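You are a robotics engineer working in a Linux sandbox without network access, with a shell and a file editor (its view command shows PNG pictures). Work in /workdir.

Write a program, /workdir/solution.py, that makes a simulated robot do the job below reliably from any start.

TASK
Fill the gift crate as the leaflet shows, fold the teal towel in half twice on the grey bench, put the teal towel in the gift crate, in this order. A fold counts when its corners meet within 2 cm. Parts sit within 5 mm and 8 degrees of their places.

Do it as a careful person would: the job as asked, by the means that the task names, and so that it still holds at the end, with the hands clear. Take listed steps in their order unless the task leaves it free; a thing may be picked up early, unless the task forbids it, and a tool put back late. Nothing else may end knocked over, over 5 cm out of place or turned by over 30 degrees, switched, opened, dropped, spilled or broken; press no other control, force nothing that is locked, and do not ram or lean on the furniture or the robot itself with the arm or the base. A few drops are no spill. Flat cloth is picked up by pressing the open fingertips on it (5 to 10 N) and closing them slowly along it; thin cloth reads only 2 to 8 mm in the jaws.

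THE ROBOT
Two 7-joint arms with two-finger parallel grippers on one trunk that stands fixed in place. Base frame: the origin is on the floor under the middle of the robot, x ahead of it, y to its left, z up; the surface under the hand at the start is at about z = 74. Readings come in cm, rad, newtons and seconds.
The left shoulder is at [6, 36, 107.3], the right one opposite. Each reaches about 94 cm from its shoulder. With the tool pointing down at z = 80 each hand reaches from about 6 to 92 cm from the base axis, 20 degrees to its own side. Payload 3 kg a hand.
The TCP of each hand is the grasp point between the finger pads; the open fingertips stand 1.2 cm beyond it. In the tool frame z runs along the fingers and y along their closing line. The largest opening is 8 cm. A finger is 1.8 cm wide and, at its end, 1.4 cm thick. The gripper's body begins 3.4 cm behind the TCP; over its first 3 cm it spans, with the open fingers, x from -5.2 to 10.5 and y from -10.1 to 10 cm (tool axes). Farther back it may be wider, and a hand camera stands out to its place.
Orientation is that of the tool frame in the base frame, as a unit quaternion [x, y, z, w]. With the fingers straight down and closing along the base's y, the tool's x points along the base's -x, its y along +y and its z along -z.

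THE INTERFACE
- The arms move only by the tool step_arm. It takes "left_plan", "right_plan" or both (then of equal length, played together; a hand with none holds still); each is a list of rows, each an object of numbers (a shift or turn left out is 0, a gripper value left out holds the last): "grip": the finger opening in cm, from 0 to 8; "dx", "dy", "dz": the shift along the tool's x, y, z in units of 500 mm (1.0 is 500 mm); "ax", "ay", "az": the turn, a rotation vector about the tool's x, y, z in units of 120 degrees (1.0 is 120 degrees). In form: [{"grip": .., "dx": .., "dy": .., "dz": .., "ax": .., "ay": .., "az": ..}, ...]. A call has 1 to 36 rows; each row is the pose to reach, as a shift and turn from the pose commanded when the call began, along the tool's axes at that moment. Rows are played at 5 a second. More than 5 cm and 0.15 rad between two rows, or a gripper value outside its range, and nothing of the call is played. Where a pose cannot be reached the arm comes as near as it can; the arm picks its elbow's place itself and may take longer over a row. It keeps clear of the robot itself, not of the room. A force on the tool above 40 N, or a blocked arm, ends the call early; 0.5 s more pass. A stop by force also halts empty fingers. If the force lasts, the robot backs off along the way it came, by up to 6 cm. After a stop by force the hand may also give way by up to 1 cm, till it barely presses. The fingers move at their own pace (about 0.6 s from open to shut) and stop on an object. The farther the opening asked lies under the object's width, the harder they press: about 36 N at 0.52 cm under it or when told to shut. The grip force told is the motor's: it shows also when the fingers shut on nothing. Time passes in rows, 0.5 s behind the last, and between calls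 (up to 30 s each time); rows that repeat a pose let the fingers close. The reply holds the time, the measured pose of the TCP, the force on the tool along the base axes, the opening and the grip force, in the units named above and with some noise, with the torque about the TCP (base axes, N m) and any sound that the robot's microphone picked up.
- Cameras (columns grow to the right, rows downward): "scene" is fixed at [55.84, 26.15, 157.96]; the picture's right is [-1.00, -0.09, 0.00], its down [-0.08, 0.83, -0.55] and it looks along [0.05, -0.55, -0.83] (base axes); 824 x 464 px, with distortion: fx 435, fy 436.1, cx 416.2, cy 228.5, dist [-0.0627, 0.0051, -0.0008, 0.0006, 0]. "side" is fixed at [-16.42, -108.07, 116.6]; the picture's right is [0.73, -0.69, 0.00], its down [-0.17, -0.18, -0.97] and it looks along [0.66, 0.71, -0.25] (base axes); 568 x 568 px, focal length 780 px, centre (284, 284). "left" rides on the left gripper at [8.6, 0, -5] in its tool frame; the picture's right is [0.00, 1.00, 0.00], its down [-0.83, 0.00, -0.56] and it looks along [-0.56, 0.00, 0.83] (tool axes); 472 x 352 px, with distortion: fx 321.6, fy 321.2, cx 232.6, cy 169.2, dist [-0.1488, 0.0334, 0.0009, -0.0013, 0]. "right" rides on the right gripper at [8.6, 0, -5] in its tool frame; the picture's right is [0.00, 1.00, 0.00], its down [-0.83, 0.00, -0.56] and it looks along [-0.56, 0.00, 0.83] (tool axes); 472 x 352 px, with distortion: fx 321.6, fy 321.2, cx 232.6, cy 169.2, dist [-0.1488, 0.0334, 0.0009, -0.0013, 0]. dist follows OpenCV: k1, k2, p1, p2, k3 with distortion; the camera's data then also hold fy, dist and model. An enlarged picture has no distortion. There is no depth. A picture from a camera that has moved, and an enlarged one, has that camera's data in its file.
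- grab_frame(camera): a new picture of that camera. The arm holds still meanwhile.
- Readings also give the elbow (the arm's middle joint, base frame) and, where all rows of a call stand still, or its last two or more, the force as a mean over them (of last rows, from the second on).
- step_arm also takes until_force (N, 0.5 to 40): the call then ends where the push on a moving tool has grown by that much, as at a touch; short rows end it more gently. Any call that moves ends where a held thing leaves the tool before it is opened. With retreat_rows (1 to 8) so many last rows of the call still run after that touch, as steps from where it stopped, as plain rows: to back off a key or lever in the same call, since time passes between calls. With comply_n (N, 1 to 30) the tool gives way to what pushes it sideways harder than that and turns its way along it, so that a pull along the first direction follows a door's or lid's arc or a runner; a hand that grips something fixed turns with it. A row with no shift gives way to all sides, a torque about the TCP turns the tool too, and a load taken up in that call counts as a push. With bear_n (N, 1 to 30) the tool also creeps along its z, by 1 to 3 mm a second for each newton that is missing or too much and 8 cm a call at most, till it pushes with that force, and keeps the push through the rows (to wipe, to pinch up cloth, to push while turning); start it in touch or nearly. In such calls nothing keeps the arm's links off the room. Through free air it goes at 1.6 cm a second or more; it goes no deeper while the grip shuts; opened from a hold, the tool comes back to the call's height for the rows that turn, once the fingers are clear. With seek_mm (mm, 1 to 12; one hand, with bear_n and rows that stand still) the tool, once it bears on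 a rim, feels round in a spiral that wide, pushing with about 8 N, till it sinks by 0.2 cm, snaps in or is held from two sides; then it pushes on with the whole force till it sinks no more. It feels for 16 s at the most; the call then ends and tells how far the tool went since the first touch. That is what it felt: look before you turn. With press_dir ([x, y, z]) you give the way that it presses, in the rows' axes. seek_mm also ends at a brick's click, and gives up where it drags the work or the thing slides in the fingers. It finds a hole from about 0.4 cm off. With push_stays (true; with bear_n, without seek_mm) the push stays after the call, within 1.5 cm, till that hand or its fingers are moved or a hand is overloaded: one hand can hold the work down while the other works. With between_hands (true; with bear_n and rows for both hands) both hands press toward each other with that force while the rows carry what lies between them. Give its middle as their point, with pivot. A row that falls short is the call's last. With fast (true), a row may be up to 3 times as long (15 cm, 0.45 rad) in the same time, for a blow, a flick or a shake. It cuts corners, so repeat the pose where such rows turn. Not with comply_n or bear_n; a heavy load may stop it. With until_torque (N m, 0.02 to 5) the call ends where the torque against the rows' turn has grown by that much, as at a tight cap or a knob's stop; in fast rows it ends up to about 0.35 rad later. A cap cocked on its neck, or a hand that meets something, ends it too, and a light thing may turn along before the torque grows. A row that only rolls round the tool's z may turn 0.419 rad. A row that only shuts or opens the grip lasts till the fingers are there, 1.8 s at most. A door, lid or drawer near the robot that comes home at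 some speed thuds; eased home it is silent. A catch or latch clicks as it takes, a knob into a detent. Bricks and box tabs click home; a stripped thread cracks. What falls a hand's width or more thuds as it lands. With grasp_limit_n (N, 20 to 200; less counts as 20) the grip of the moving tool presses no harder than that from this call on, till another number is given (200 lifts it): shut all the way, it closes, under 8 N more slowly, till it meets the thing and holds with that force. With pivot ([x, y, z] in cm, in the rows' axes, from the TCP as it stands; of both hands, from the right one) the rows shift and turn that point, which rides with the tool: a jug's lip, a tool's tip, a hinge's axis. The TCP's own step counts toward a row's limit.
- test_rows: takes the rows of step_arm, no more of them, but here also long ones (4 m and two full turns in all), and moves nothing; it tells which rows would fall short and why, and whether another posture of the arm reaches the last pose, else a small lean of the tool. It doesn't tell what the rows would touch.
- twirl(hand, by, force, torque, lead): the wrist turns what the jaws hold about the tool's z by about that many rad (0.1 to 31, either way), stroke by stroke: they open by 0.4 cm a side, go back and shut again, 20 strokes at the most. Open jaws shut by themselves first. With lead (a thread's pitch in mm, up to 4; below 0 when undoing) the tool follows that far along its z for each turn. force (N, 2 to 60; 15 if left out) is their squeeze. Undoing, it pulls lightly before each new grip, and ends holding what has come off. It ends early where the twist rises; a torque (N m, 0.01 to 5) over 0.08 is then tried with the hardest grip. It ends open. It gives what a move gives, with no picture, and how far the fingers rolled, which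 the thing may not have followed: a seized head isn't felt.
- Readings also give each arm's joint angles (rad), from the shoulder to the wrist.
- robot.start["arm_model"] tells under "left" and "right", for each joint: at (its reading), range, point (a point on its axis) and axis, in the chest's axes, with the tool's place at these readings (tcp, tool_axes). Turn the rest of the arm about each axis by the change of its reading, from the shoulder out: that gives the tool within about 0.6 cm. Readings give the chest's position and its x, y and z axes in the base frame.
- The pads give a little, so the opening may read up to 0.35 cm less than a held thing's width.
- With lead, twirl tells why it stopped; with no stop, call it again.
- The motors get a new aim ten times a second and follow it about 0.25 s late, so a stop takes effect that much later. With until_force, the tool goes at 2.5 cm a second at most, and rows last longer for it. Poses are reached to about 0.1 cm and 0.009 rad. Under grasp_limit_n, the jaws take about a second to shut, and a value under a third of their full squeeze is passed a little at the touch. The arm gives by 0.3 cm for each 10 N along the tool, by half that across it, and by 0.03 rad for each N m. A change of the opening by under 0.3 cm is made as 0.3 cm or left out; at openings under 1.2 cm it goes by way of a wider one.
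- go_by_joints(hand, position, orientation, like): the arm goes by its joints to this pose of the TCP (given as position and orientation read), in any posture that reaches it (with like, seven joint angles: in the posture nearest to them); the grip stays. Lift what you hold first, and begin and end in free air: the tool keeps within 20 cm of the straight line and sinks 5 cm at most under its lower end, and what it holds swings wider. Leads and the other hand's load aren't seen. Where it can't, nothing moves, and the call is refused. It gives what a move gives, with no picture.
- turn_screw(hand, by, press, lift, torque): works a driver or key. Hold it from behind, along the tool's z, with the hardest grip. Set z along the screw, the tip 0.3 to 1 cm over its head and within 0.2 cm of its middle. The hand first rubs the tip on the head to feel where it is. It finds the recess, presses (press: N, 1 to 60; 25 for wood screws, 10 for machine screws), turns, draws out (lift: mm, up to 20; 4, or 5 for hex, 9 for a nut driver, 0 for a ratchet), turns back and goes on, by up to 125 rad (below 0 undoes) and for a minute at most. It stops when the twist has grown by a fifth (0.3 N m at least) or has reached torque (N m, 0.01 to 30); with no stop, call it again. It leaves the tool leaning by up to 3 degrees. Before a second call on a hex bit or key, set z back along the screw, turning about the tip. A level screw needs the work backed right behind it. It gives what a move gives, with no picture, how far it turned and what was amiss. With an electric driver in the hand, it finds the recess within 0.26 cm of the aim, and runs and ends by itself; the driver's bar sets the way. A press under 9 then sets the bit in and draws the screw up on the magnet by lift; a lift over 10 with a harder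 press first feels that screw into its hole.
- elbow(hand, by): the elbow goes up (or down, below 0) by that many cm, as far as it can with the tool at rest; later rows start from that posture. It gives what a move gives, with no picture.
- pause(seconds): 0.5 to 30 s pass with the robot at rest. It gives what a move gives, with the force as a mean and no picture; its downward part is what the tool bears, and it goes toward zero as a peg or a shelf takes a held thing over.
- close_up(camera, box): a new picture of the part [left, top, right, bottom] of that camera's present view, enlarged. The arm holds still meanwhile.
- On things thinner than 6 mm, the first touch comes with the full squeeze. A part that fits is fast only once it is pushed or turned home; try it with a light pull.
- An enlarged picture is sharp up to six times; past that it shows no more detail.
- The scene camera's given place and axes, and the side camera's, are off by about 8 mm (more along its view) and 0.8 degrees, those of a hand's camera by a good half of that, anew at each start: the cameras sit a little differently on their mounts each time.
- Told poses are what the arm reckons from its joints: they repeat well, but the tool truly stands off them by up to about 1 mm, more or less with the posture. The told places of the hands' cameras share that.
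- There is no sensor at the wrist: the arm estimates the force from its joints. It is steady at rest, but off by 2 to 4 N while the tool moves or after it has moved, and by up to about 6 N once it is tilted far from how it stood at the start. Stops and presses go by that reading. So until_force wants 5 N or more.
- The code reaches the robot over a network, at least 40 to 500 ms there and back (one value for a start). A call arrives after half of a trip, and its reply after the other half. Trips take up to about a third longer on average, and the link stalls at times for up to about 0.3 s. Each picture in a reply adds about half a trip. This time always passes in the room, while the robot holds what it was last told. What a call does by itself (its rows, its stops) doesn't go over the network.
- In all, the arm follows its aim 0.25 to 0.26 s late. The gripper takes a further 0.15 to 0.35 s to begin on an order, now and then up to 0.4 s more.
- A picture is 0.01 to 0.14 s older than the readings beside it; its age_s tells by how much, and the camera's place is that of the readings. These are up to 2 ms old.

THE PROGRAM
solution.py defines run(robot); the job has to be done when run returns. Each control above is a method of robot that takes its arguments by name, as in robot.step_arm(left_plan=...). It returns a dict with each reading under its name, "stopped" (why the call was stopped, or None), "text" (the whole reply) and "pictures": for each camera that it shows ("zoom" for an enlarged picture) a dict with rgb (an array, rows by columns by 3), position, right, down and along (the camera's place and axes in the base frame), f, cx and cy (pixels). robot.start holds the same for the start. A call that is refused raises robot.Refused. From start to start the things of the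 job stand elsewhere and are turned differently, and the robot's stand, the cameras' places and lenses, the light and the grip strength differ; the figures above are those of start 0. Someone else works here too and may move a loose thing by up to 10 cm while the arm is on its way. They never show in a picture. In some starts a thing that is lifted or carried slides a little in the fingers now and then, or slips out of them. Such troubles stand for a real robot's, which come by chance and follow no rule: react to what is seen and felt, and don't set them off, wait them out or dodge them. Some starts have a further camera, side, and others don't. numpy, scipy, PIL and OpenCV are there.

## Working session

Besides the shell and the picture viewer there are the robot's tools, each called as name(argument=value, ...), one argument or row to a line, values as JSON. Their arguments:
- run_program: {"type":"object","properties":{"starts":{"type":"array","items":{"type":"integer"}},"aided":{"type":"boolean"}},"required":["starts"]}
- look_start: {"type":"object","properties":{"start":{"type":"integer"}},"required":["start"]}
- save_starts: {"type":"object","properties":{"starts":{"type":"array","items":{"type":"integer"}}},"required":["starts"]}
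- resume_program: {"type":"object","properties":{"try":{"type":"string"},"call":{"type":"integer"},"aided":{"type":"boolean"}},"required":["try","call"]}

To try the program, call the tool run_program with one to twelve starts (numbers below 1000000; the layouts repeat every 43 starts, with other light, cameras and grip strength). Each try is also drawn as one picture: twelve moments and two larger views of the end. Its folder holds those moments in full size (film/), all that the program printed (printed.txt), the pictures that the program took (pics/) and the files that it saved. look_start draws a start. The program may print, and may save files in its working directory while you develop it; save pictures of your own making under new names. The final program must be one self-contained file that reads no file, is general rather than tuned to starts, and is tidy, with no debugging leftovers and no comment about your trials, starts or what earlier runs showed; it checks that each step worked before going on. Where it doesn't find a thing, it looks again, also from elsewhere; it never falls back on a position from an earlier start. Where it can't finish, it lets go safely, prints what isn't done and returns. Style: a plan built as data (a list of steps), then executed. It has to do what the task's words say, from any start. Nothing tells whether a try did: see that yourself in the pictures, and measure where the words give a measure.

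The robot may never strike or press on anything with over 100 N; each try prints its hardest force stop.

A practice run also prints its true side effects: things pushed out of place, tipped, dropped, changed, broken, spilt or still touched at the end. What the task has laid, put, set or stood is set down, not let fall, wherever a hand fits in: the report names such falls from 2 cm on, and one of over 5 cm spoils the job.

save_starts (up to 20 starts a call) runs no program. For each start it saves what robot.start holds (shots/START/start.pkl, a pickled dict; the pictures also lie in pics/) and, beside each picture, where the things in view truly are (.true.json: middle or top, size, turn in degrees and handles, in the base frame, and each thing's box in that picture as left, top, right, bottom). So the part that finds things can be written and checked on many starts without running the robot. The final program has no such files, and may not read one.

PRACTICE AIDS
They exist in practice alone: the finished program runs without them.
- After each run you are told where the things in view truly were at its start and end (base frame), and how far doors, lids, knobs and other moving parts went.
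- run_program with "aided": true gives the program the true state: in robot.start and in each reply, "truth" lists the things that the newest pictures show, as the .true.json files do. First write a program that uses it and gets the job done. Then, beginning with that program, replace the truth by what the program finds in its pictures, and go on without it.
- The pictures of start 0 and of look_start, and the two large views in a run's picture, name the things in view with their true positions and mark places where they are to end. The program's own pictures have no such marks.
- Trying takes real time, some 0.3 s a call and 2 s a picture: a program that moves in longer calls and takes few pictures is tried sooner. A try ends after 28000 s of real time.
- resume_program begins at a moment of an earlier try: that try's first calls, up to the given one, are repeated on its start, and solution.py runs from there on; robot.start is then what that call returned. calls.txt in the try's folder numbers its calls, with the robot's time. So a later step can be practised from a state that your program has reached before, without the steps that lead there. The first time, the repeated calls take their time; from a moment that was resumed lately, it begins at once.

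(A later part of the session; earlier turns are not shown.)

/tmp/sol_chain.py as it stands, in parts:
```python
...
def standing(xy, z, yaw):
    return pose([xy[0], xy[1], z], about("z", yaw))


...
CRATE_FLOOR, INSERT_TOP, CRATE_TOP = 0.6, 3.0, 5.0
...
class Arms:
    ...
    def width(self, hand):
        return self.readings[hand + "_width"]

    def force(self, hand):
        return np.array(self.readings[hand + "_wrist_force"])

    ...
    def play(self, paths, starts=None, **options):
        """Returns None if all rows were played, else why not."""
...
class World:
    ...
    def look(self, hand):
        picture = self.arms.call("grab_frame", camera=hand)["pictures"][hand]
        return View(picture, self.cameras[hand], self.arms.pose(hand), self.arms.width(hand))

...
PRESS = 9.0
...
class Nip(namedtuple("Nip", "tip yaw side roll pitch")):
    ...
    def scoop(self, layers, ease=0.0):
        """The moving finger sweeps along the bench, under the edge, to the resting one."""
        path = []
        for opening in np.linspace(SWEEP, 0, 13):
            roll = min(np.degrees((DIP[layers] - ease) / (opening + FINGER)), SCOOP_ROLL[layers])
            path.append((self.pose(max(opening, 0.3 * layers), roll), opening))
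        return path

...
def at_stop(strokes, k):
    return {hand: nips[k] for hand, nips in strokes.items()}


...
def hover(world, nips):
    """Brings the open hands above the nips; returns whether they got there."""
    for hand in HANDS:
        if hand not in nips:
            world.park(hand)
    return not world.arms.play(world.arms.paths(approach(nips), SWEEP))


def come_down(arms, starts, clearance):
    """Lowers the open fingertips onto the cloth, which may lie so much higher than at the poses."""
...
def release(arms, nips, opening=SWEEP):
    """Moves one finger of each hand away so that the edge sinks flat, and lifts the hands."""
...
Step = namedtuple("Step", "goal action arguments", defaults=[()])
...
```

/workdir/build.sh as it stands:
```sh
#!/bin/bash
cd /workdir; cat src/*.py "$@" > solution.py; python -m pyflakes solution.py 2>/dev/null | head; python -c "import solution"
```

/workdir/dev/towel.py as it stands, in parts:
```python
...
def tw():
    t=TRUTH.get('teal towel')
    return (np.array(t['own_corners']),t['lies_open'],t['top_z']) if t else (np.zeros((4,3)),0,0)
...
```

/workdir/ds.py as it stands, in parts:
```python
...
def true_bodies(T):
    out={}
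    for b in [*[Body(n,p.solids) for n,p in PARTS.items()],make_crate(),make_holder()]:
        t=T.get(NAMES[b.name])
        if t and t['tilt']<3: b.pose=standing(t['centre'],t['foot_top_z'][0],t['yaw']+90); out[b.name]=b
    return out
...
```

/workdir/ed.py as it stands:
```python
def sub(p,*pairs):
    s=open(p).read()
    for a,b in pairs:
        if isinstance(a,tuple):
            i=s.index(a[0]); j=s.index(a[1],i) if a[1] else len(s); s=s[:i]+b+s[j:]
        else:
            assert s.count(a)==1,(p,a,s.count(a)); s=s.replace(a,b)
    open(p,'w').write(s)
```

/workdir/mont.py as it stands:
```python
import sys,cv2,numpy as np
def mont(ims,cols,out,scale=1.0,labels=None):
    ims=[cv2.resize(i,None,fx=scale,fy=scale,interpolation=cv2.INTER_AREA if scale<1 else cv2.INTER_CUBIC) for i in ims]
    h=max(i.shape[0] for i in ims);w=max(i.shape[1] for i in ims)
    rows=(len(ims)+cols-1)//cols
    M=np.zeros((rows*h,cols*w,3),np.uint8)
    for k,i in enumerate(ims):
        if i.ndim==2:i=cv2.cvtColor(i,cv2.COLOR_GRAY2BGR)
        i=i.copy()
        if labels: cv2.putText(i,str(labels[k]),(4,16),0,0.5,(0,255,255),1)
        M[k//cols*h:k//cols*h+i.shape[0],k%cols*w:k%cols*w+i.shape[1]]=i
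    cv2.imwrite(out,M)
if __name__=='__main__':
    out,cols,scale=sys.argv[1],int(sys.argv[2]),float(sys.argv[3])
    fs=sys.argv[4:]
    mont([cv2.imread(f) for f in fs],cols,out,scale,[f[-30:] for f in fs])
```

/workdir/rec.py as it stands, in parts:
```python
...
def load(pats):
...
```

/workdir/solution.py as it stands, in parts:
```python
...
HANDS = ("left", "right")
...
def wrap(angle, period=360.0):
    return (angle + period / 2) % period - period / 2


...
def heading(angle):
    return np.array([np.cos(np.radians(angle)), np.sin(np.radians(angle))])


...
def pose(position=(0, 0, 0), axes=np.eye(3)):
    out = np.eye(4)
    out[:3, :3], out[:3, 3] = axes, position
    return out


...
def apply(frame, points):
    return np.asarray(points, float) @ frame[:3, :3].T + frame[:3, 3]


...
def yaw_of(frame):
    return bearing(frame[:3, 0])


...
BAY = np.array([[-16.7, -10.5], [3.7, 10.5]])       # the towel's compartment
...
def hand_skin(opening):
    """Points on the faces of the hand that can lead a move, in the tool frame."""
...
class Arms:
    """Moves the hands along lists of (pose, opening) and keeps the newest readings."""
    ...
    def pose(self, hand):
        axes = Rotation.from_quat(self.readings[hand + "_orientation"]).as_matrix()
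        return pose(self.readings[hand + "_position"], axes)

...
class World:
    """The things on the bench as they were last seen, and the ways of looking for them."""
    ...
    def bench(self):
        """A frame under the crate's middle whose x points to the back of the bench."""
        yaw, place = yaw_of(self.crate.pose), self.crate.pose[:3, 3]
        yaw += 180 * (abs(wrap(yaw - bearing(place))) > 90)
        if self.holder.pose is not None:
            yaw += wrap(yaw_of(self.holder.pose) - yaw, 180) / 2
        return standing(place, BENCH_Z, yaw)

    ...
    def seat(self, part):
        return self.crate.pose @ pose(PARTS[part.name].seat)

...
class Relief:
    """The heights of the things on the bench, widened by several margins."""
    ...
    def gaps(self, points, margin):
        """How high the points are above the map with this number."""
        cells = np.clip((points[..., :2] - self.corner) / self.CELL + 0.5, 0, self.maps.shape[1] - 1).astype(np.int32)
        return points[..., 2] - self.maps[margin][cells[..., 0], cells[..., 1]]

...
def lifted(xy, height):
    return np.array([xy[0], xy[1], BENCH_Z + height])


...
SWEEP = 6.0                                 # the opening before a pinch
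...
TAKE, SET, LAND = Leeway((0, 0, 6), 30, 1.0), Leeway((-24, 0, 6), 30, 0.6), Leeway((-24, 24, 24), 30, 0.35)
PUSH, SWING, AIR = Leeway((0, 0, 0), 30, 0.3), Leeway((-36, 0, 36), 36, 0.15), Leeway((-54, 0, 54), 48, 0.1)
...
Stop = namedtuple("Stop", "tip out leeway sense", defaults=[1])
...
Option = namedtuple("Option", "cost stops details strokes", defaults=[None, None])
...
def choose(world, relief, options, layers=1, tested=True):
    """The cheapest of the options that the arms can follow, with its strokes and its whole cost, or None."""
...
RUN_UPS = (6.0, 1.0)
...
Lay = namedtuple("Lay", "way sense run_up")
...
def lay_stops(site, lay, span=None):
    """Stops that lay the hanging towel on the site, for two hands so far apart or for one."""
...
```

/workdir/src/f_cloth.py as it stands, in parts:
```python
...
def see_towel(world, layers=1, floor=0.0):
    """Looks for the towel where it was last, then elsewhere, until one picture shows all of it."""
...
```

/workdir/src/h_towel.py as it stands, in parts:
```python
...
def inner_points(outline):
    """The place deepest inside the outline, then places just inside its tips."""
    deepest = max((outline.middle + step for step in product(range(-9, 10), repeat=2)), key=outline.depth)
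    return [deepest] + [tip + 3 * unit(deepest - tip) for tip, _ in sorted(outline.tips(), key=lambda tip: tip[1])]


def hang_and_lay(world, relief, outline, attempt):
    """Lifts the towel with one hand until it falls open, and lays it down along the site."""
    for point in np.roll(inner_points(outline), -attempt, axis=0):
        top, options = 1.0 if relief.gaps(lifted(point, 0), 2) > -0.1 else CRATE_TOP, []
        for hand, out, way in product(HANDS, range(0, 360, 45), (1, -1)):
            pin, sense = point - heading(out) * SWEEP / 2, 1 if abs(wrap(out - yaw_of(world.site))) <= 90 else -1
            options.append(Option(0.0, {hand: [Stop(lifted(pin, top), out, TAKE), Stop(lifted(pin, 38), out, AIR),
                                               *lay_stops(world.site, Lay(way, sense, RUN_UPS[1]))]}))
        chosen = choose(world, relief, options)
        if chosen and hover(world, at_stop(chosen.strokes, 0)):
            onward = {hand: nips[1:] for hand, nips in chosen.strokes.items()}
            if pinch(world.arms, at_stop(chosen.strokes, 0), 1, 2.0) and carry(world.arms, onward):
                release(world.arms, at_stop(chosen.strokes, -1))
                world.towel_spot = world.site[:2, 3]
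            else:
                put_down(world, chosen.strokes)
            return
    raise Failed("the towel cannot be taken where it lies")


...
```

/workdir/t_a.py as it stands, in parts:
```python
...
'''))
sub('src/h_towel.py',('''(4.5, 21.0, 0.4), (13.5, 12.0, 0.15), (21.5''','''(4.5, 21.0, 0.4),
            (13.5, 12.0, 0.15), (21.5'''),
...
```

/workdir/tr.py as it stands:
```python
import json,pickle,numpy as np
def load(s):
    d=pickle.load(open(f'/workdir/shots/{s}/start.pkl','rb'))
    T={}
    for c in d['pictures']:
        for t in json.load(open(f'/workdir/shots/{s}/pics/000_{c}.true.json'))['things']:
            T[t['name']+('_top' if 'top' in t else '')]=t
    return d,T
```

View /workdir/v/a.png

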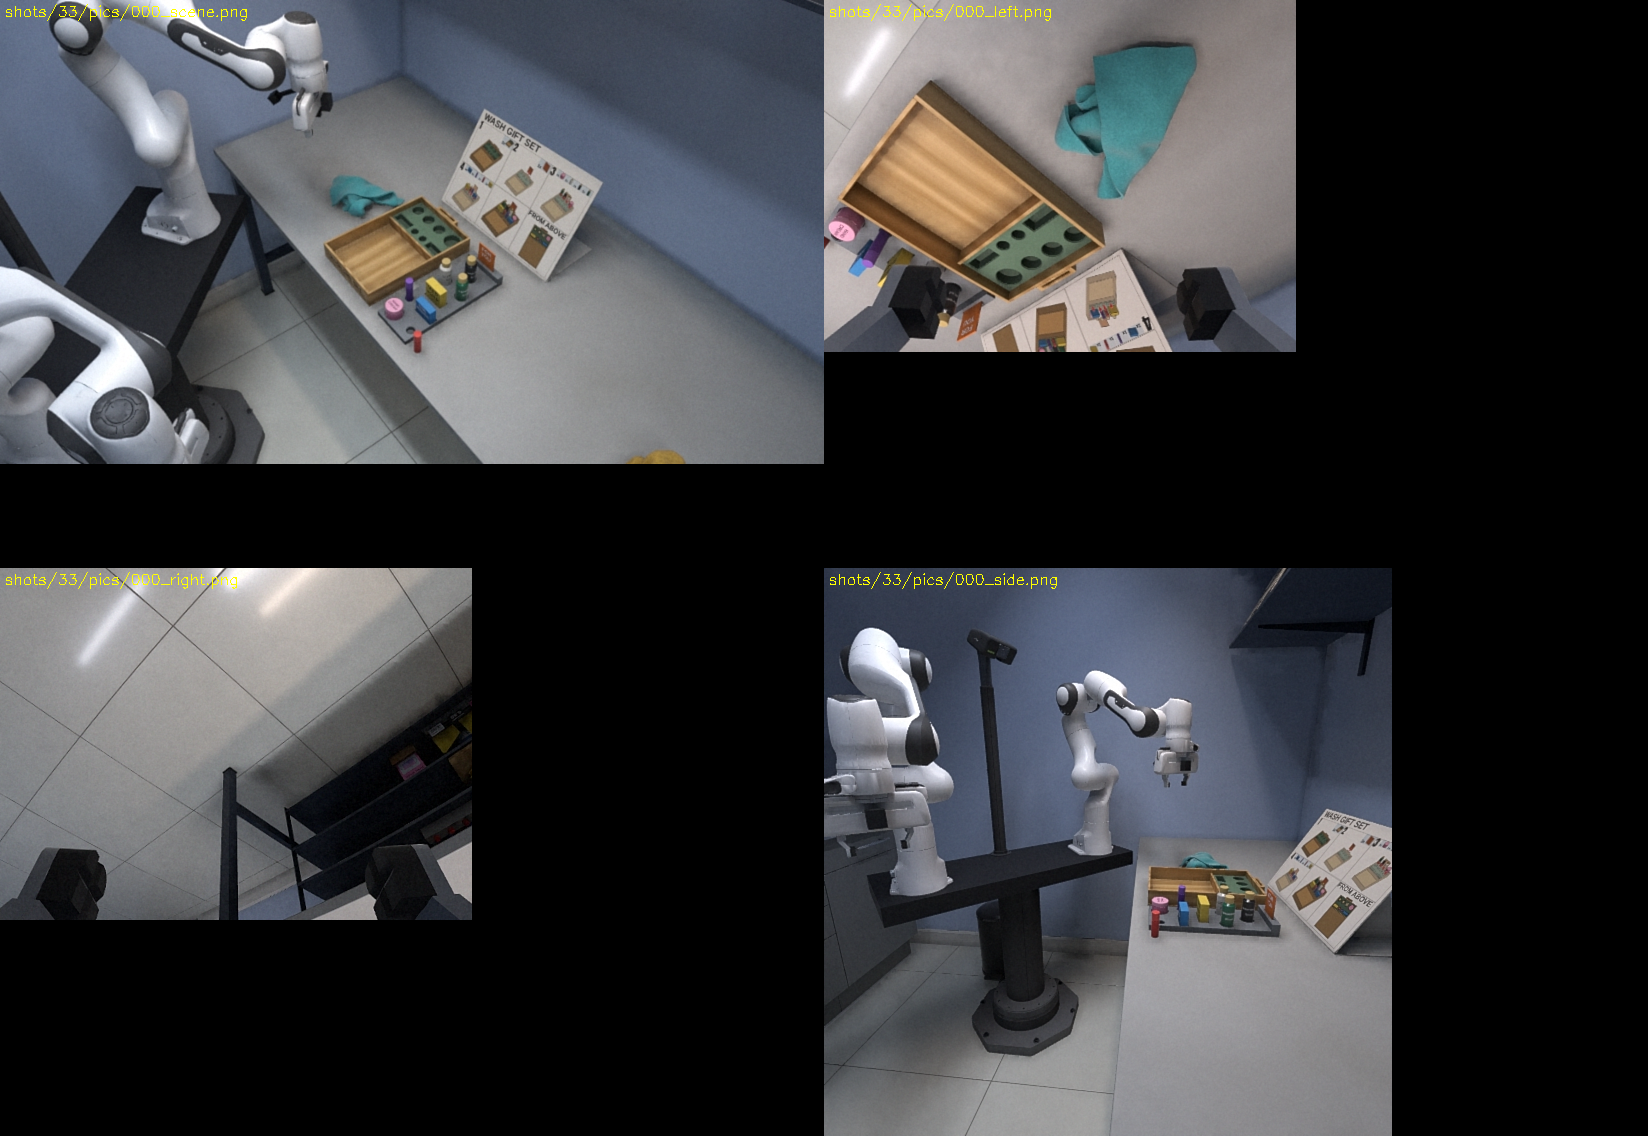

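```bash
cd /workdir && for d in runs/074_*; do echo $d $(ls $d/pics | grep -c "zoom.png") $(ls $d/pics | grep "zoom.png" | cut -d_ -f1 | sort -n | tr '\n' ' '); done; python - <<'E'
import glob,cv2,numpy as np,json
from mont import mont
fs=sorted(glob.glob('/workdir/runs/074_start223/pics/*.png'),key=lambda f:int(f.split('/')[-1].split('_')[0]))
out=[];lab=[]
for f in fs:
    n=int(f.split('/')[-1].split('_')[0])
    if n<230 or 'zoom' in f: continue
    j=json.load(open(f[:-3]+'json'))
    if j['position'][2]>108: out.append(cv2.imread(f)); lab.append(str(n))
print(len(out)); mont(out[:77],11,'v/a.png',.36,lab)
E
```

```text
runs/074_start215 6 367 370 373 377 414 419
runs/074_start217 6 374 379 382 387 424 430
runs/074_start218 6 399 402 405 410 452 455
runs/074_start220 6 636 639 642 657 696 699
runs/074_start221 6 399 403 406 412 450 453
runs/074_start222 10 413 416 419 426 597 600 605 609 645 648
runs/074_start223 20 532 535 538 542 580 583 907 910 913 917 1167 1170 1173 1177 1547 1550 1553 1557 1593 1596
runs/074_start225 0
runs/074_start227 6 434 437 440 444 483 488
runs/074_start228 10 363 366 370 374 628 631 634 638 679 682
runs/074_start229 6 372 375 380 384 425 430
runs/074_start230 6 357 360 365 370 408 411
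71
```

View /workdir/v/a.png

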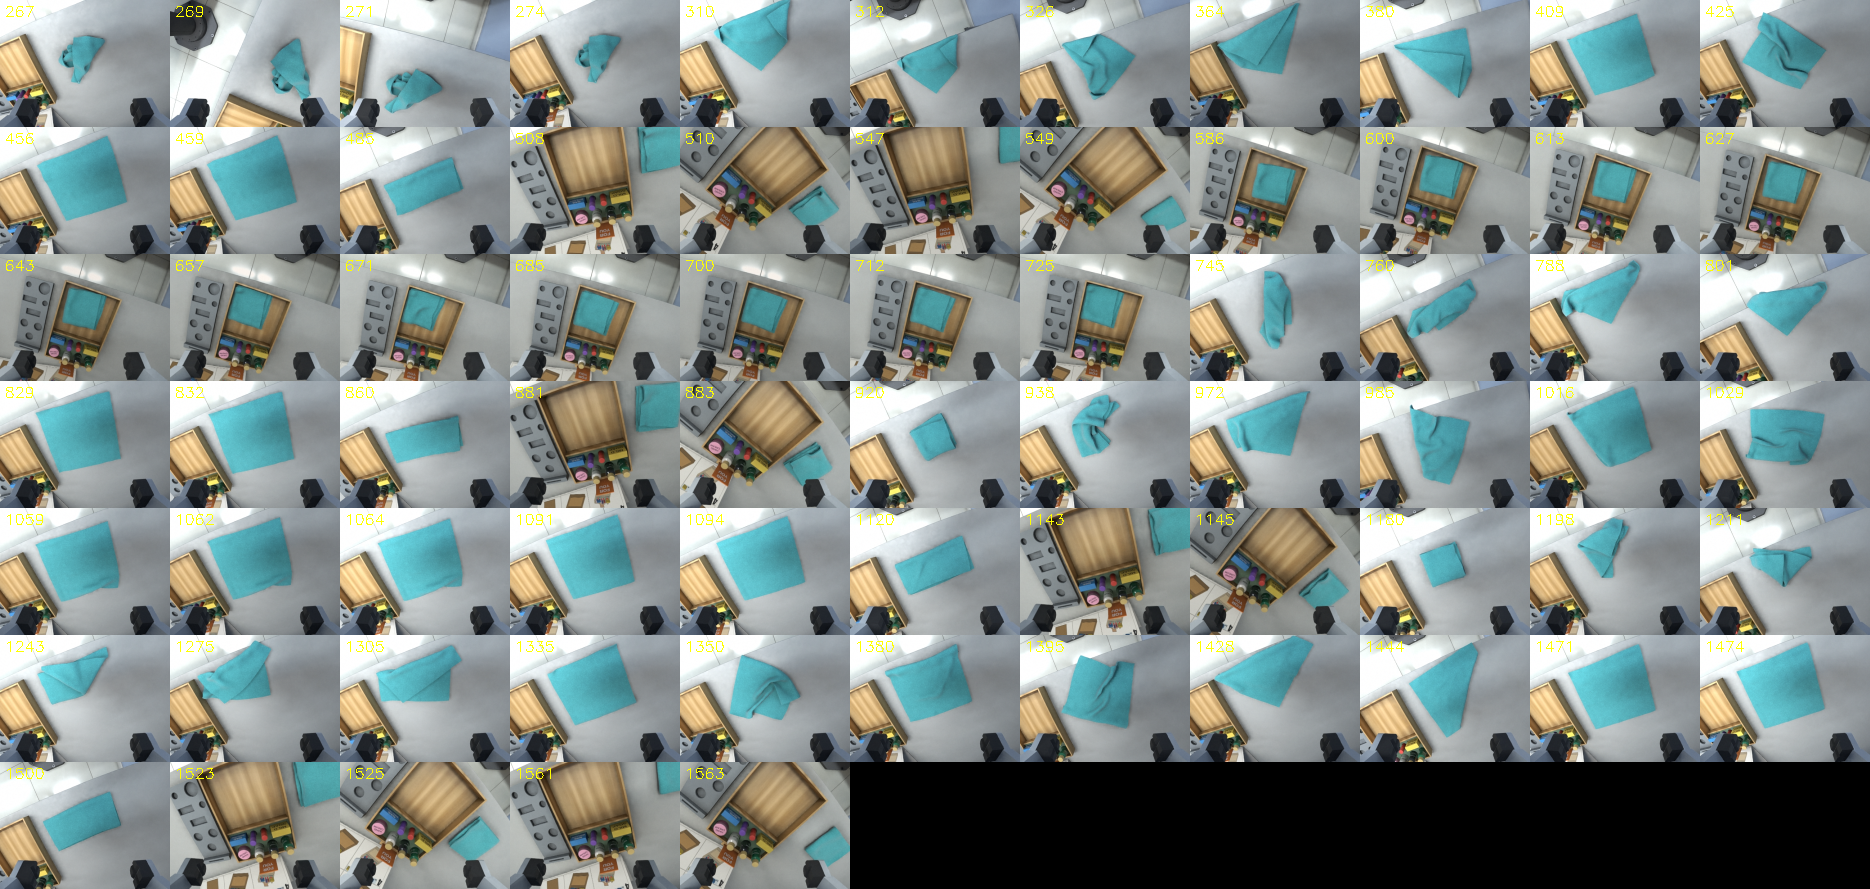

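```bash
cd /workdir && sed -n '545,700p' runs/074_start223/calls.txt | awk '{printf "%s:%s:%s ", $1,$2,substr($4,1,4)}'; echo; cat dev/redo.py dev/lab.py mklab.py; grep -l "CR" runs/07[123]_*/trace.txt | while read f; do echo $f $(tail -1 ${f%trace.txt}calls.txt); done; grep -A22 -h "SPREAD.*CR" runs/072_start57/trace.txt | head -40
```

```text
545:1102.6:grab 546:1104.5:test 547:1108.3:step 548:1112.9:step 549:1115.4:step 550:1117.8:step 551:1120.6:step 552:1124.7:step 553:1126.3:step 554:1127.6:step 555:1128.8:step 556:1132.8:step 557:1136.6:step 558:1136.9:grab 559:1139.0:test 560:1142.8:step 561:1146.6:step 562:1149.1:step 563:1150.8:step 564:1153.6:step 565:1157.7:step 566:1159.7:step 567:1161.0:step 568:1162.0:step 569:1166.4:step 570:1170.2:step 571:1170.5:grab 572:1171.8:test 573:1175.6:step 574:1180.0:step 575:1182.5:step 576:1184.9:step 577:1187.2:step 578:1188.2:step 579:1190.7:step 580:1192.3:step 581:1195.0:step 582:1196.0:step 583:1197.4:step 584:1199.0:step 585:1203.6:step 586:1207.4:step 587:1207.7:grab 588:1209.5:test 589:1213.3:step 590:1217.7:step 591:1220.2:step 592:1221.9:step 593:1224.8:step 594:1228.8:step 595:1230.4:step 596:1231.8:step 597:1233.2:step 598:1238.0:step 599:1241.0:step 600:1241.3:grab 601:1243.6:test 602:1246.7:step 603:1250.7:step 604:1253.9:step 605:1255.5:step 606:1258.3:step 607:1262.4:step 608:1263.8:step 609:1265.2:step 610:1266.4:step 611:1270.5:step 612:1272.2:go_b 613:1275.8:step 614:1276.2:grab 615:1278.4:test 616:1282.0:step 617:1286.0:step 618:1288.6:step 619:1290.2:step 620:1293.0:step 621:1297.1:step 622:1299.8:step 623:1301.2:step 624:1302.5:step 625:1306.6:step 626:1310.2:step 627:1310.5:grab 628:1312.6:test 629:1316.2:step 630:1320.3:step 631:1322.8:step 632:1324.5:step 633:1327.3:step 634:1331.3:step 635:1333.2:step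 636:1334.6:step 637:1335.6:step 638:1337.2:step 639:1338.8:go_b 640:1342.3:step 641:1346.1:step 642:1346.4:grab 643:1347.5:test 644:1350.8:step 645:1353.2:step 646:1354.9:step 647:1357.7:step 648:1361.8:step 649:1363.6:step 650:1364.8:step 651:1365.9:step 652:1368.1:step 653:1368.5:grab 654:1369.8:test 655:1372.8:step 656:1377.8:step 657:1381.0:step 658:1382.7:step 659:1385.5:step 660:1389.6:step 661:1391.0:step 662:1392.3:step 663:1393.6:step 664:1398.6:step 665:1401.6:step 666:1402.0:grab 667:1404.1:test 668:1407.1:step 669:1412.1:step 670:1414.7:step 671:1417.1:step 672:1420.0:step 673:1424.0:step 674:1427.8:step 675:1433.0:step 676:1434.7:step 677:1436.9:step 678:1438.9:step 679:1440.9:step 680:1442.4:step 681:1445.0:step 682:1447.1:step 683:1448.3:step 684:1451.2:step 685:1451.5:grab 686:1454.6:test 687:1457.3:step 688:1459.7:step 689:1461.3:step 690:1464.2:step 691:1466.2:step 692:1468.8:step 693:1471.5:step 694:1474.1:step 695:1475.5:step 696:1476.7:step 697:1478.3:step 698:1479.9:go_b 699:1483.2:step 700:1483.5:grab 
# force one redo: on the bench or in the crate
def _forced(f):
    def g(w,*a):
        f(w,*a)
        if not ID.get('forced') and bool(a)==(int(abs(w.crate.pose[0,3])*10)%3==0): ID['forced']=1; say('FORCED'); raise Spoiled('forced')
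    return g
PLAN=[s._replace(action=_forced(s.action)) if s.action.__name__=='check_corners' else s for s in PLAN]; MOST_REDOS=2

LAB={}
def C4(w,h=None):
    w.look(h or LAB.get('hand','left')); return np.array(TRUTH['teal towel']['own_corners'])
def P4(w,tag,h=None):
    C=C4(w,h); o=LAB.setdefault('order',np.argsort(C[:,2])); S=C[o]; u=LAB['u']; A=np.c_[u,-normal_of(u)*LAB.get('v',1)]
    D=S[:,None]-S
    print(tag,*np.round((S[1:,:2]-S[0,:2])@A,1),'z',np.round(S[:,2]-74,1),'h%.1f'%np.linalg.norm(D[...,:2],axis=2).max()); return C
def pat(w,h,spot,yaw,z=4,force=8,wipe=(0,0)):
    a=w.arms; T=lambda z,d=(0,0):pose(lifted(spot+np.array(d),z+TIP),tool_axes(yaw))
    a.travel(h,T(z+3),0,z=83); a.move(h,T(z),opening=0)
    a.play({h:[(T(z),0)]*10+[(T(z,np.array(wipe)*k/4),0) for k in range(1,5) if np.any(wipe)]},bear_n=force); z0=a.pose(h)[2,3]-TIP-74
    a.move(h,shifted(a.pose(h),UP*6)); return z0
def side_option(w,corners,out,path,layers=4,along=0.,hands=HANDS,tipz=1.5):
    k=max(range(4),key=lambda k:outward(corners,k)@out); out=outward(corners,k)
    pin=(corners[k]+corners[(k+1)%4])/2-FLAP[layers]*out+along*normal_of(out)
    stops=[Stop(lifted(pin,tipz),bearing(out),TAKE)]+[Stop(lifted(pin+d*out,z),bearing(out),SET if z<3 else SWING) for d,z in path]
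    return choose(w,Relief(w,None,12),[Option(0.,{h:stops}) for h in hands],layers)
def observe(w,h,target,yaw,dist=24,pitch=32,zoom=True):
    axes=tool_axes(yaw,pitch); T=pose(np.array(target)-axes@(unit([-0.56,0,0.83])*dist+LENS),axes)
    w.arms.travel(h,T,8); return T
def snap(w,h,box=(136,100,336,250)):
    p=w.arms.call('close_up',camera=h,box=list(box))['pictures']['zoom']; LOG.append(dict(cam=h,tag='snap',pic=p,t=CTX['t']))
def D4(w,tag,h):
    C=C4(w,h); o=LAB.setdefault('order',np.argsort(C[:,2])); S=C[o]; u=LAB['u']
    print(tag,np.round((S[1:,:2]-S[0,:2])@u,1),'z',np.round(S[:,2]-74,1),'w',w.arms.width(h))
def ridge(a,nips,op,layers):
    paths={}
    for h,n in nips.items():
        out=np.append(heading(n.yaw+90*n.side),0)
        paths[h]=[(n._replace(tip=n.tip-out*g/2).pose(g),g) for g in np.linspace(op,0,13)]
    starts={h:p[0][0] for h,p in paths.items()}
    for lift,o in ((2.3,{}),(.3,dict(shift=.7))): r=a.play(a.paths({h:[shifted(s,UP*lift)] for h,s in starts.items()},op,**o),until_force=12)
    a.play({h:[p[0]]*5 for h,p in paths.items()},starts,bear_n=PRESS)
    r=a.play({h:p+p[-1:]*3 for h,p in paths.items()},starts,bear_n=PRESS)
    if r: print('ridge',r)
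def shove(w,h,p,yaw,turn,shift,layers):
    a=w.arms; T=lambda s,z:pose(lifted(p+s*np.array(shift),z+TIP),tool_axes(yaw+s*turn))
    a.travel(h,T(0,5),8); a.move(h,T(0,.5*layers+.3),shift=1.)
    a.play({h:[(T(0,.5*layers+.3),8)]*4+[(T(s,.5*layers+.3),8) for s in np.linspace(0,1,24)]},bear_n=7)
    a.move(h,shifted(a.pose(h),UP*6)); w.towel_spot=p+shift
import sys,pickle,re,numpy as np
run=sys.argv[1]; L=pickle.load(open(f'runs/{run}/log.pkl','rb')); t=open(f'runs/{run}/trace.txt').read()
m=re.search(r'site \[(.*?)\] (\S+) front \[(.*?)\] (\S+)',t); f=lambda s:[float(x) for x in s.split()]
mounts={l['cam']:l['mount'].tolist() for l in L}; packer=re.search(r'stock (\w+)',t).group(1)
open('dev/state.py','w').write(f'''
def restore(robot):
    w=World(Arms(robot)); w.packer={packer!r}
    for h,m in {mounts}.items(): w.cameras[h].mount=np.array(m); w.cameras[h].calibrated=True
    P={ {k:v.round(4).tolist() for k,v in L[-1]['poses'].items()} }
    for b in (w.crate,w.holder,*w.parts.values()): b.pose=np.array(P[b.name]) if b.name in P else None
    w.front=standing({f(m.group(3))},BENCH_Z,{m.group(4)}); w.site=w.front@standing({f(m.group(1))},0,{m.group(2)}); w.towel_spot=w.site[:2,3]
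    return w
''')
runs/071_start44/trace.txt 201 392.6 s step_arm
runs/071_start45/trace.txt 204 345.5 s step_arm
runs/071_start51/trace.txt 482 929.5 s go_by_joints
runs/071_start55/trace.txt 242 462.0 s step_arm
runs/071_start56/trace.txt 208 414.1 s step_arm
runs/071_start59/trace.txt 268 474.9 s go_by_joints
runs/071_start62/trace.txt 227 412.2 s step_arm
runs/071_start63/trace.txt 576 1115.2 s go_by_joints
runs/071_start68/trace.txt 301 636.6 s go_by_joints
runs/071_start72/trace.txt 505 934.3 s go_by_joints
runs/071_start73/trace.txt 257 457.5 s step_arm
runs/071_start81/trace.txt 286 520.6 s go_by_joints
runs/072_start48/trace.txt 592 1083.1 s step_arm
runs/072_start50/trace.txt 434 755.7 s step_arm
runs/072_start57/trace.txt 604 1150.7 s step_arm
runs/072_start61/trace.txt 754 1399.3 s step_arm
runs/072_start64/trace.txt 929 1757.9 s step_arm
runs/073_start130/trace.txt 1041 2095.2 s step_arm
runs/073_start133/trace.txt 416 852.6 s step_arm
runs/073_start138/trace.txt 763 1417.6 s step_arm
runs/073_start140/trace.txt 376 648.2 s step_arm
runs/073_start146/trace.txt 639 1129.4 s go_by_joints
runs/073_start150/trace.txt 388 706.8 s step_arm
runs/073_start152/trace.txt 365 664.9 s step_arm
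runs/073_start157/trace.txt 422 825.8 s step_arm
runs/073_start158/trace.txt 853 1759.5 s go_by_joints
runs/073_start163/trace.txt 429 893.5 s step_arm
runs/073_start165/trace.txt 437 718.9 s step_arm
runs/073_start169/trace.txt 1049 1828.1 s step_arm
226|426 SPREAD est 0.89 true 1.36 CR  LOG 49
226|426 FORCED
229|436 see L1 area 228 [15.25 15.94] gap 1.0 open 0.26 top 79.0 LOG 50
229|436 chose 0.0 None [('l', 1, 24, 6, 0)] 
235|455 pinch [('left', 1.74, 77.4, 0, 0, -34)]
244|477   hung
247|481 see L1 area 158 [10.96 16.6 ] gap 2.2 open 0.16 top 80.0 LOG 51
247|481 no option
247|481 chose 0.0 None [('l', -1, 24, 6, 0)] 
252|496 pinch [('left', 0.87, 76.82, 0, 0, -32)]
261|516   hung
264|520 see L1 area 362 [16.67 28.06] gap 7.1 open 0.41 top 77.9 LOG 52
264|520 chose -15.3 (-1, -1, 1.0) [('l', -1, 12, 0, 180), ('r', 1, 24, -6, 180)] 
269|540 pinch [('left', 0.99, 75.68, 0, 6, -144), ('right', 0.78, 75.55, 0, 6, -29)]
279|558 stretch 26.2 30.0
298|589 see L1 area 363 [17.52 29.51] gap 7.2 open 0.42 top 77.6 LOG 54
298|589 chose -14.7 (-1, -1, 1.0) [('l', -1, 12, 0, 180), ('r', 1, 24, -6, 180)] 
303|606 pinch [('left', 0.88, 75.47, 0, 0, -97), ('right', 0.72, 76.16, 0, 0, 28)]
311|621 stretch 22.9 26.2
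330|653 see L1 area 440 [19.35 31.65] gap 6.3 open 0.51 top 77.0 LOG 55
330|653 chose -16.1 (-1, 1, 1.0) [('l', 1, 12, 0, 180), ('r', -1, 24, -6, 180)] 
335|671 pinch [('left', 0.82, 75.85, 0, 0, -36), ('right', 0.72, 75.47, 0, 0, 93)]
345|687 stretch 26.2 30.2
--
583|1144 SPREAD est 1.07 true 0.78 CR  LOG 89
584|1151 end
```

```bash
cd /workdir && cat > t_out.py <<'E'
import numpy as np,sys
from solution import *
from tr import load
from ds import true_bodies
np.set_printoptions(suppress=True,precision=1,linewidth=170)
for lay in map(int,sys.argv[1:]):
    st,T=load(lay); B=true_bodies(T)
    class R: start=st
    w=World(Arms(R)); w.crate.pose=B['gift crate'].pose
    for p in w.parts.values(): p.pose=w.seat(p)
    w.front=w.bench()@pose((-21,0,0)); w.site=w.front@pose((20,38,0)); relief=Relief(w,None,12)
    point=apply(w.crate.pose,(*BAY.mean(0),0))[:2]; o=[]
    for top in (5.0,1.0-relief.gaps(lifted(point,0),2)):
        options=[]
        for hand, out, way in product(HANDS, range(0, 360, 45), (1, -1)):
            pin, sense = point - heading(out) * SWEEP / 2, 1 if abs(wrap(out - yaw_of(w.site))) <= 90 else -1
            options.append(Option(0.0, {hand: [Stop(lifted(pin, top), out, TAKE), Stop(lifted(pin, 38), out, AIR), *lay_stops(w.site, Lay(way, sense, RUN_UPS[1]))]}))
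        c=choose(w,relief,options,1,False)
        if c:
            (h,n),=c.strokes.items(); n=n[0]; low=n._replace(tip=lifted(n.tip,2.2)).pose(6)
            o.append('%s pitch %d roll %d cost %.1f gap at 2.2: %.1f'%(h,n.pitch,n.roll,c.cost,relief.gaps(apply(low,hand_skin(6.)),0).min()))
        else: o.append('NONE')
    print(lay,point,*o,sep=' | ')
E
./build.sh; python t_out.py 8 17 20 5 7 9 15 25 28 30 38 0 23 29 37 11
```

```text
8 | [ 67.1 -18.6] | left pitch 12 roll 0 cost 1.4 gap at 2.2: 1.2 | left pitch 12 roll 0 cost 1.5 gap at 2.2: 1.2
17 | [ 68.3 -19.4] | left pitch 18 roll 0 cost 1.5 gap at 2.2: -0.1 | left pitch 18 roll 0 cost 2.2 gap at 2.2: 0.8
20 | [ 66.3 -18.5] | left pitch 12 roll 0 cost 1.2 gap at 2.2: 1.2 | left pitch 12 roll 0 cost 1.2 gap at 2.2: 1.2
5 | [ 63.6 -20.5] | left pitch 12 roll 0 cost 0.8 gap at 2.2: 1.4 | left pitch 12 roll 0 cost 0.8 gap at 2.2: 1.2
7 | [ 63.5 -24.8] | left pitch 18 roll 0 cost 1.5 gap at 2.2: -0.1 | left pitch -24 roll 0 cost 2.7 gap at 2.2: 1.6
9 | [ 64.1 -18.6] | left pitch 6 roll 0 cost 0.6 gap at 2.2: 1.6 | left pitch 6 roll 0 cost 0.6 gap at 2.2: 1.6
15 | [ 64.6 -23.7] | left pitch 18 roll 0 cost 1.5 gap at 2.2: -0.1 | left pitch -24 roll 0 cost 2.6 gap at 2.2: 1.6
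25 | [ 62.3 -14. ] | left pitch 0 roll 0 cost 0.3 gap at 2.2: 1.6 | left pitch 0 roll 0 cost 0.3 gap at 2.2: 1.6
28 | [ 63.6 -24.8] | left pitch 18 roll 0 cost 1.2 gap at 2.2: -0.1 | right pitch 0 roll 0 cost 3.3 gap at 2.2: 1.6
30 | [ 62.  -19.6] | left pitch 6 roll 0 cost 0.4 gap at 2.2: 1.6 | left pitch 6 roll 0 cost 0.4 gap at 2.2: 1.6
38 | [ 61.4 -19. ] | left pitch 0 roll 0 cost 0.4 gap at 2.2: 1.6 | left pitch 6 roll 0 cost 0.4 gap at 2.2: 1.6
0 | [ 57.4 -23.5] | left pitch 6 roll 0 cost 0.4 gap at 2.2: 1.6 | left pitch 6 roll 0 cost 0.4 gap at 2.2: 1.6
23 | [ 59.7 -18.3] | left pitch 0 roll 0 cost 0.0 gap at 2.2: 1.6 | left pitch 0 roll 0 cost 0.0 gap at 2.2: 1.6
29 | [37.8  5.5] | left pitch 0 roll 0 cost 0.1 gap at 2.2: 1.6 | left pitch 0 roll 0 cost 0.1 gap at 2.2: 1.6
37 | [46.5  4.1] | left pitch 0 roll 0 cost 0.0 gap at 2.2: 1.6 | left pitch 0 roll 0 cost 0.0 gap at 2.2: 1.6
11 | [ 53.6 -19.5] | left pitch 0 roll 0 cost 0.0 gap at 2.2: 1.6 | left pitch 0 roll 0 cost 0.0 gap at 2.2: 1.6
```

```bash
cd /workdir && python - <<'E'
from ed import sub
sub('src/h_towel.py',("top, options = 1.0 if relief.gaps(lifted(point, 0), 2) > -0.1 else CRATE_TOP, []","top, options = 1.0 - relief.gaps(lifted(point, 0), 2), []"))
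E
sed -n 538,546p runs/074_start223/calls.txt; python - <<'E'
from tr import load
from ds import *
st,T=load(8); B=true_bodies(T); print(B['gift crate'].pose.round(3).tolist(), T['grey bench_top'], T['toiletries holder'])
E
cat > dev/l_out.py <<'E'

def setup(w):
    t=TRUTH['gift crate'] if 'gift crate' in TRUTH else None
    w.packer='right'; w.crate.pose=standing((73.6,-19.5),74,0) if t is None else standing(t['centre'],74,t['yaw']+90)
    for p in w.parts.values(): p.pose=w.seat(p); w.packed.add(p.name)
    w.front=w.bench()@pose((-21,0,0)); w.site=w.front@pose((20,38,0)); w.towel_spot=apply(w.crate.pose,(*BAY.mean(0),0))[:2]
def trial(w,name,out,layers=1,press=9,pitch=None,off=0.,hand='left',lift=0):
    global PRESS
    o,_=see_towel(w); a=w.arms; relief=Relief(w,None,12); p=inner_points(o)[0]+off*heading(out); PRESS=press
    c=choose(w,relief,[Option(0.,{hand:[Stop(lifted(p-heading(out)*SWEEP/2,1.6),out,TAKE)]})],1)
    if not c: print(name,'no option'); return
    nips=at_stop(c.strokes,0); hover(w,nips); n=nips[hand]
    path=n.scoop(layers); come_down(a,{hand:path[0][0]},2.0); z0=a.pose(hand)[2,3]; f0=a.force(hand); w.look(hand)
    r=a.play({hand:path+path[-1:]*3},{hand:path[0][0]},bear_n=PRESS); w.look(hand)
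    print(name,'out',out,'pitch',n.pitch,'z0 %.2f'%z0,f0,'z1 %.2f'%a.pose(hand)[2,3],a.force(hand),'w',a.width(hand),r and r[:40],'top',tw()[2])
    release(a,nips)
def lab(w):
    setup(w); y=round(yaw_of(w.crate.pose))
#TRIALS
    trial(w,'base',y+90); trial(w,'base',y); trial(w,'base',y-90); trial(w,'base',y+180)
    trial(w,'dip2',y+90,2); trial(w,'p14',y+90,1,14)
PLAN=[Step('lab',lab)]
E
./build.sh dev/hook.py dev/towel.py dev/l_out.py; python -c "import solution"
```

```text
538 1085.5 s step_arm
539 1089.6 s step_arm
540 1091.3 s step_arm
541 1092.7 s step_arm
542 1093.9 s step_arm
543 1098.5 s step_arm
544 1102.3 s step_arm
545 1102.6 s grab_frame
546 1104.5 s test_rows
[[0.999, 0.035, 0.0, 73.6], [-0.035, 0.999, 0.0, -18.8], [0.0, 0.0, 1.0, 74.0], [0.0, 0.0, 0.0, 1.0]] {'name': 'grey bench', 'top': [93.5, -33.5, 74.0], 'size': [181.0, 79.0], 'yaw': -90.0} {'name': 'toiletries holder', 'centre': [74.1, -39.5, 75.7], 'size': [11.6, 31.7, 3.4], 'yaw': -90.0, 'tilt': 0, 'foot_top_z': [74.0, 77.4], 'box': [228, 367, 399, 426]}
```

```bash
cd /workdir && grep -n close runs/074_start223/calls.txt | head -7; sed -n 524,537p runs/074_start223/calls.txt; sed -i 's/(73.6,-19.5),74,0)/(73.6,-18.8),74,-2)/' dev/l_out.py; ./build.sh dev/hook.py dev/towel.py dev/l_out.py
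```

```text
480:480 972.3 s close_up
483:483 975.6 s close_up
486:486 979.5 s close_up
490:490 984.8 s close_up
526:526 1057.0 s close_up
529:529 1061.6 s close_up
843:843 1781.7 s close_up
524 1056.2 s step_arm
525 1056.5 s grab_frame
526 1057.0 s close_up
527 1060.7 s step_arm
528 1061.1 s grab_frame
529 1061.6 s close_up
530 1065.4 s step_arm
531 1068.7 s step_arm
532 1069.0 s grab_frame
533 1070.6 s test_rows
534 1074.3 s step_arm
535 1078.5 s step_arm
536 1081.0 s step_arm
537 1082.6 s step_arm
```

resume_program(
  try="074_start223",
  call=532,
  aided=true,
)

```text
start 223: the program ran to its end; ended at 1276 s after 90 calls; force stops 0; side effects: none; picture: runs/075_start223/film.png
truly, at the start (base frame, cm): gift crate middle [73.6, -18.8, 76.5], turned -92.0 degrees; small shampoo bottle middle [77.9, -42.7, 78.8], turned -90.0 degrees; small body wash bottle middle [83.6, -39.5, 78.8], turned -90.0 degrees; small lotion bottle middle [77.9, -36.3, 78.8], turned -90.0 degrees; hand cream jar middle [61.2, -36.8, 76.6], turned -90.0 degrees; guest soap carton middle [72.2, -39.5, 77.5], turned -90.0 degrees; lip balm middle [59.3, -48.2, 77.3], turned 131.0 degrees; scent roller middle [67.0, -35.3, 78.4], turned -90.0 degrees; nail brush carton middle [67.0, -42.0, 77.0], turned -90.0 degrees; gift card middle [88.9, -39.5, 78.9], turned -90.0 degrees; teal towel middle [72.9, 10.3, 76.2], its own corners [[68.0, 4.9, 76.0], [70.1, 13.2, 74.2], [64.9, 10.4, 74.3], [85.8, 5.0, 74.3]], 23% lying open; grey bench top [93.5, -33.5, 74.0], turned -90.0 degrees; gift crate top [67.1, -18.6, 74.6], turned -92.0 degrees; toiletries holder middle [74.1, -39.5, 75.7], turned -90.0 degrees
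truly, at the end (base frame, cm): gift crate middle [72.9, -18.3, 76.5], turned -93.0 degrees; small shampoo bottle middle [85.7, -10.8, 79.4], turned -112.0 degrees; small body wash bottle middle [85.4, -15.8, 79.4], turned -45.0 degrees; small lotion bottle middle [85.2, -20.7, 79.4], turned -35.0 degrees; hand cream jar middle [85.0, -26.3, 77.2], turned -74.0 degrees; guest soap carton middle [79.7, -11.7, 78.1], turned 87.0 degrees; lip balm middle [79.4, -17.0, 78.3], turned 156.0 degrees; scent roller middle [79.2, -20.6, 79.0], turned -33.0 degrees; nail brush carton middle [78.9, -25.8, 77.6], turned -93.0 degrees; gift card middle [89.4, -19.1, 81.3], turned -93.0 degrees; teal towel middle [65.3, -17.5, 75.8], its own corners [[58.0, -10.5, 75.3], [59.2, -10.3, 74.9], [57.4, -12.6, 76.9], [57.5, -10.8, 76.0]], 26% lying open; grey bench top [93.5, -33.5, 74.0], turned -90.0 degrees; gift crate top [66.4, -18.0, 74.6], turned -93.0 degrees
base out 88 pitch 18 z0 77.37 [-2.9  1.5  6.4] z1 77.40 [-1.3  4.6  8.4] w 1.56 None top 79.3
base out -2 pitch 18 z0 77.32 [0.1 4.9 7.3] z1 77.36 [1.4 2.3 8.1] w 1.21 None top 78.3
base out -92 pitch 12 z0 77.38 [-1.3 -0.7  6.1] z1 77.44 [ 0.  -3.   8.7] w 1.72 None top 79.5
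base out 178 pitch 18 z0 77.41 [1.1 3.2 5.6] z1 77.34 [-4.1  0.5  8.4] w 1.4 None top 78.2
dip2 out 88 pitch 18 z0 77.53 [-2.3  0.5  7. ] z1 77.66 [-1.   2.4  7.6] w 1.64 None top 79.6
p14 out 88 pitch 18 z0 77.27 [-3.7  2.3 11.1] z1 77.39 [ 0.2  4.1 14.2] w 1.76 None top 79.6
All steps were carried out.
```

```bash
cd /workdir; python - <<'E'
import glob,cv2,numpy as np,json
from mont import mont
out=[];lab=[]
for s in (220,222,228,227):
  fs=sorted(glob.glob(f'/workdir/runs/074_start{s}/pics/*.png'),key=lambda f:int(f.split('/')[-1].split('_')[0]))
  for f in fs:
    n=int(f.split('/')[-1].split('_')[0])
    if n<215 or 'zoom' in f or 'right' in f: continue
    j=json.load(open(f[:-3]+'json')); im=cv2.imread(f)
    if j['position'][2]>108 and ((im[...,1].astype(int)-im[...,2])>40).mean()>.015: out.append(im); lab.append(f'{s}/{n}')
print(len(out)); mont(out[:77],11,'v/a.png',.34,lab)
E
cat runs/073_*/trace.txt | grep -E "STOP|SHORT|no option|carry failed|PUT DOWN|no hover|unseen|SPOILED|cannot|not picked|unconfirmed|wound|SEEK" | sed -E 's/^[0-9]+\|[0-9]+ +//; s/[-0-9.]+//g' | cut -c1-70 | sort | uniq -c | sort -rn | head -30
```

```text
66
     11 still wound left
      8 no option
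      8 SHORT []
      7 still wound right
      7 SPOILED the towel's corners lie  cm apart
      7 SHORT ['relocate_crate']
      4 SHORT ['stretch']
      3 cannot left hand would fall short: row  (row : the arm would meet the 
      2 carry failed [, ]
      2 STOP ['carry'] stopped in row  (right hand): the held thing left the t
      2 PUT DOWN
      1 no hover
      1 cannot right hand would fall short: row  (row : the arm would meet the
      1 STOP ['hover'] stopped in row  (left hand): the arm was blocked (arm n
      1 STOP ['bring'] stopped in row  (right hand): the held thing left the t
      1 STOP ['bring'] stopped in row  (right hand): it sank and bears again, 
      1 SHORT ['pinch']
      1 SEEK stopped in row  (right hand): it sank and bears again, or is held
      1 SEEK 
```

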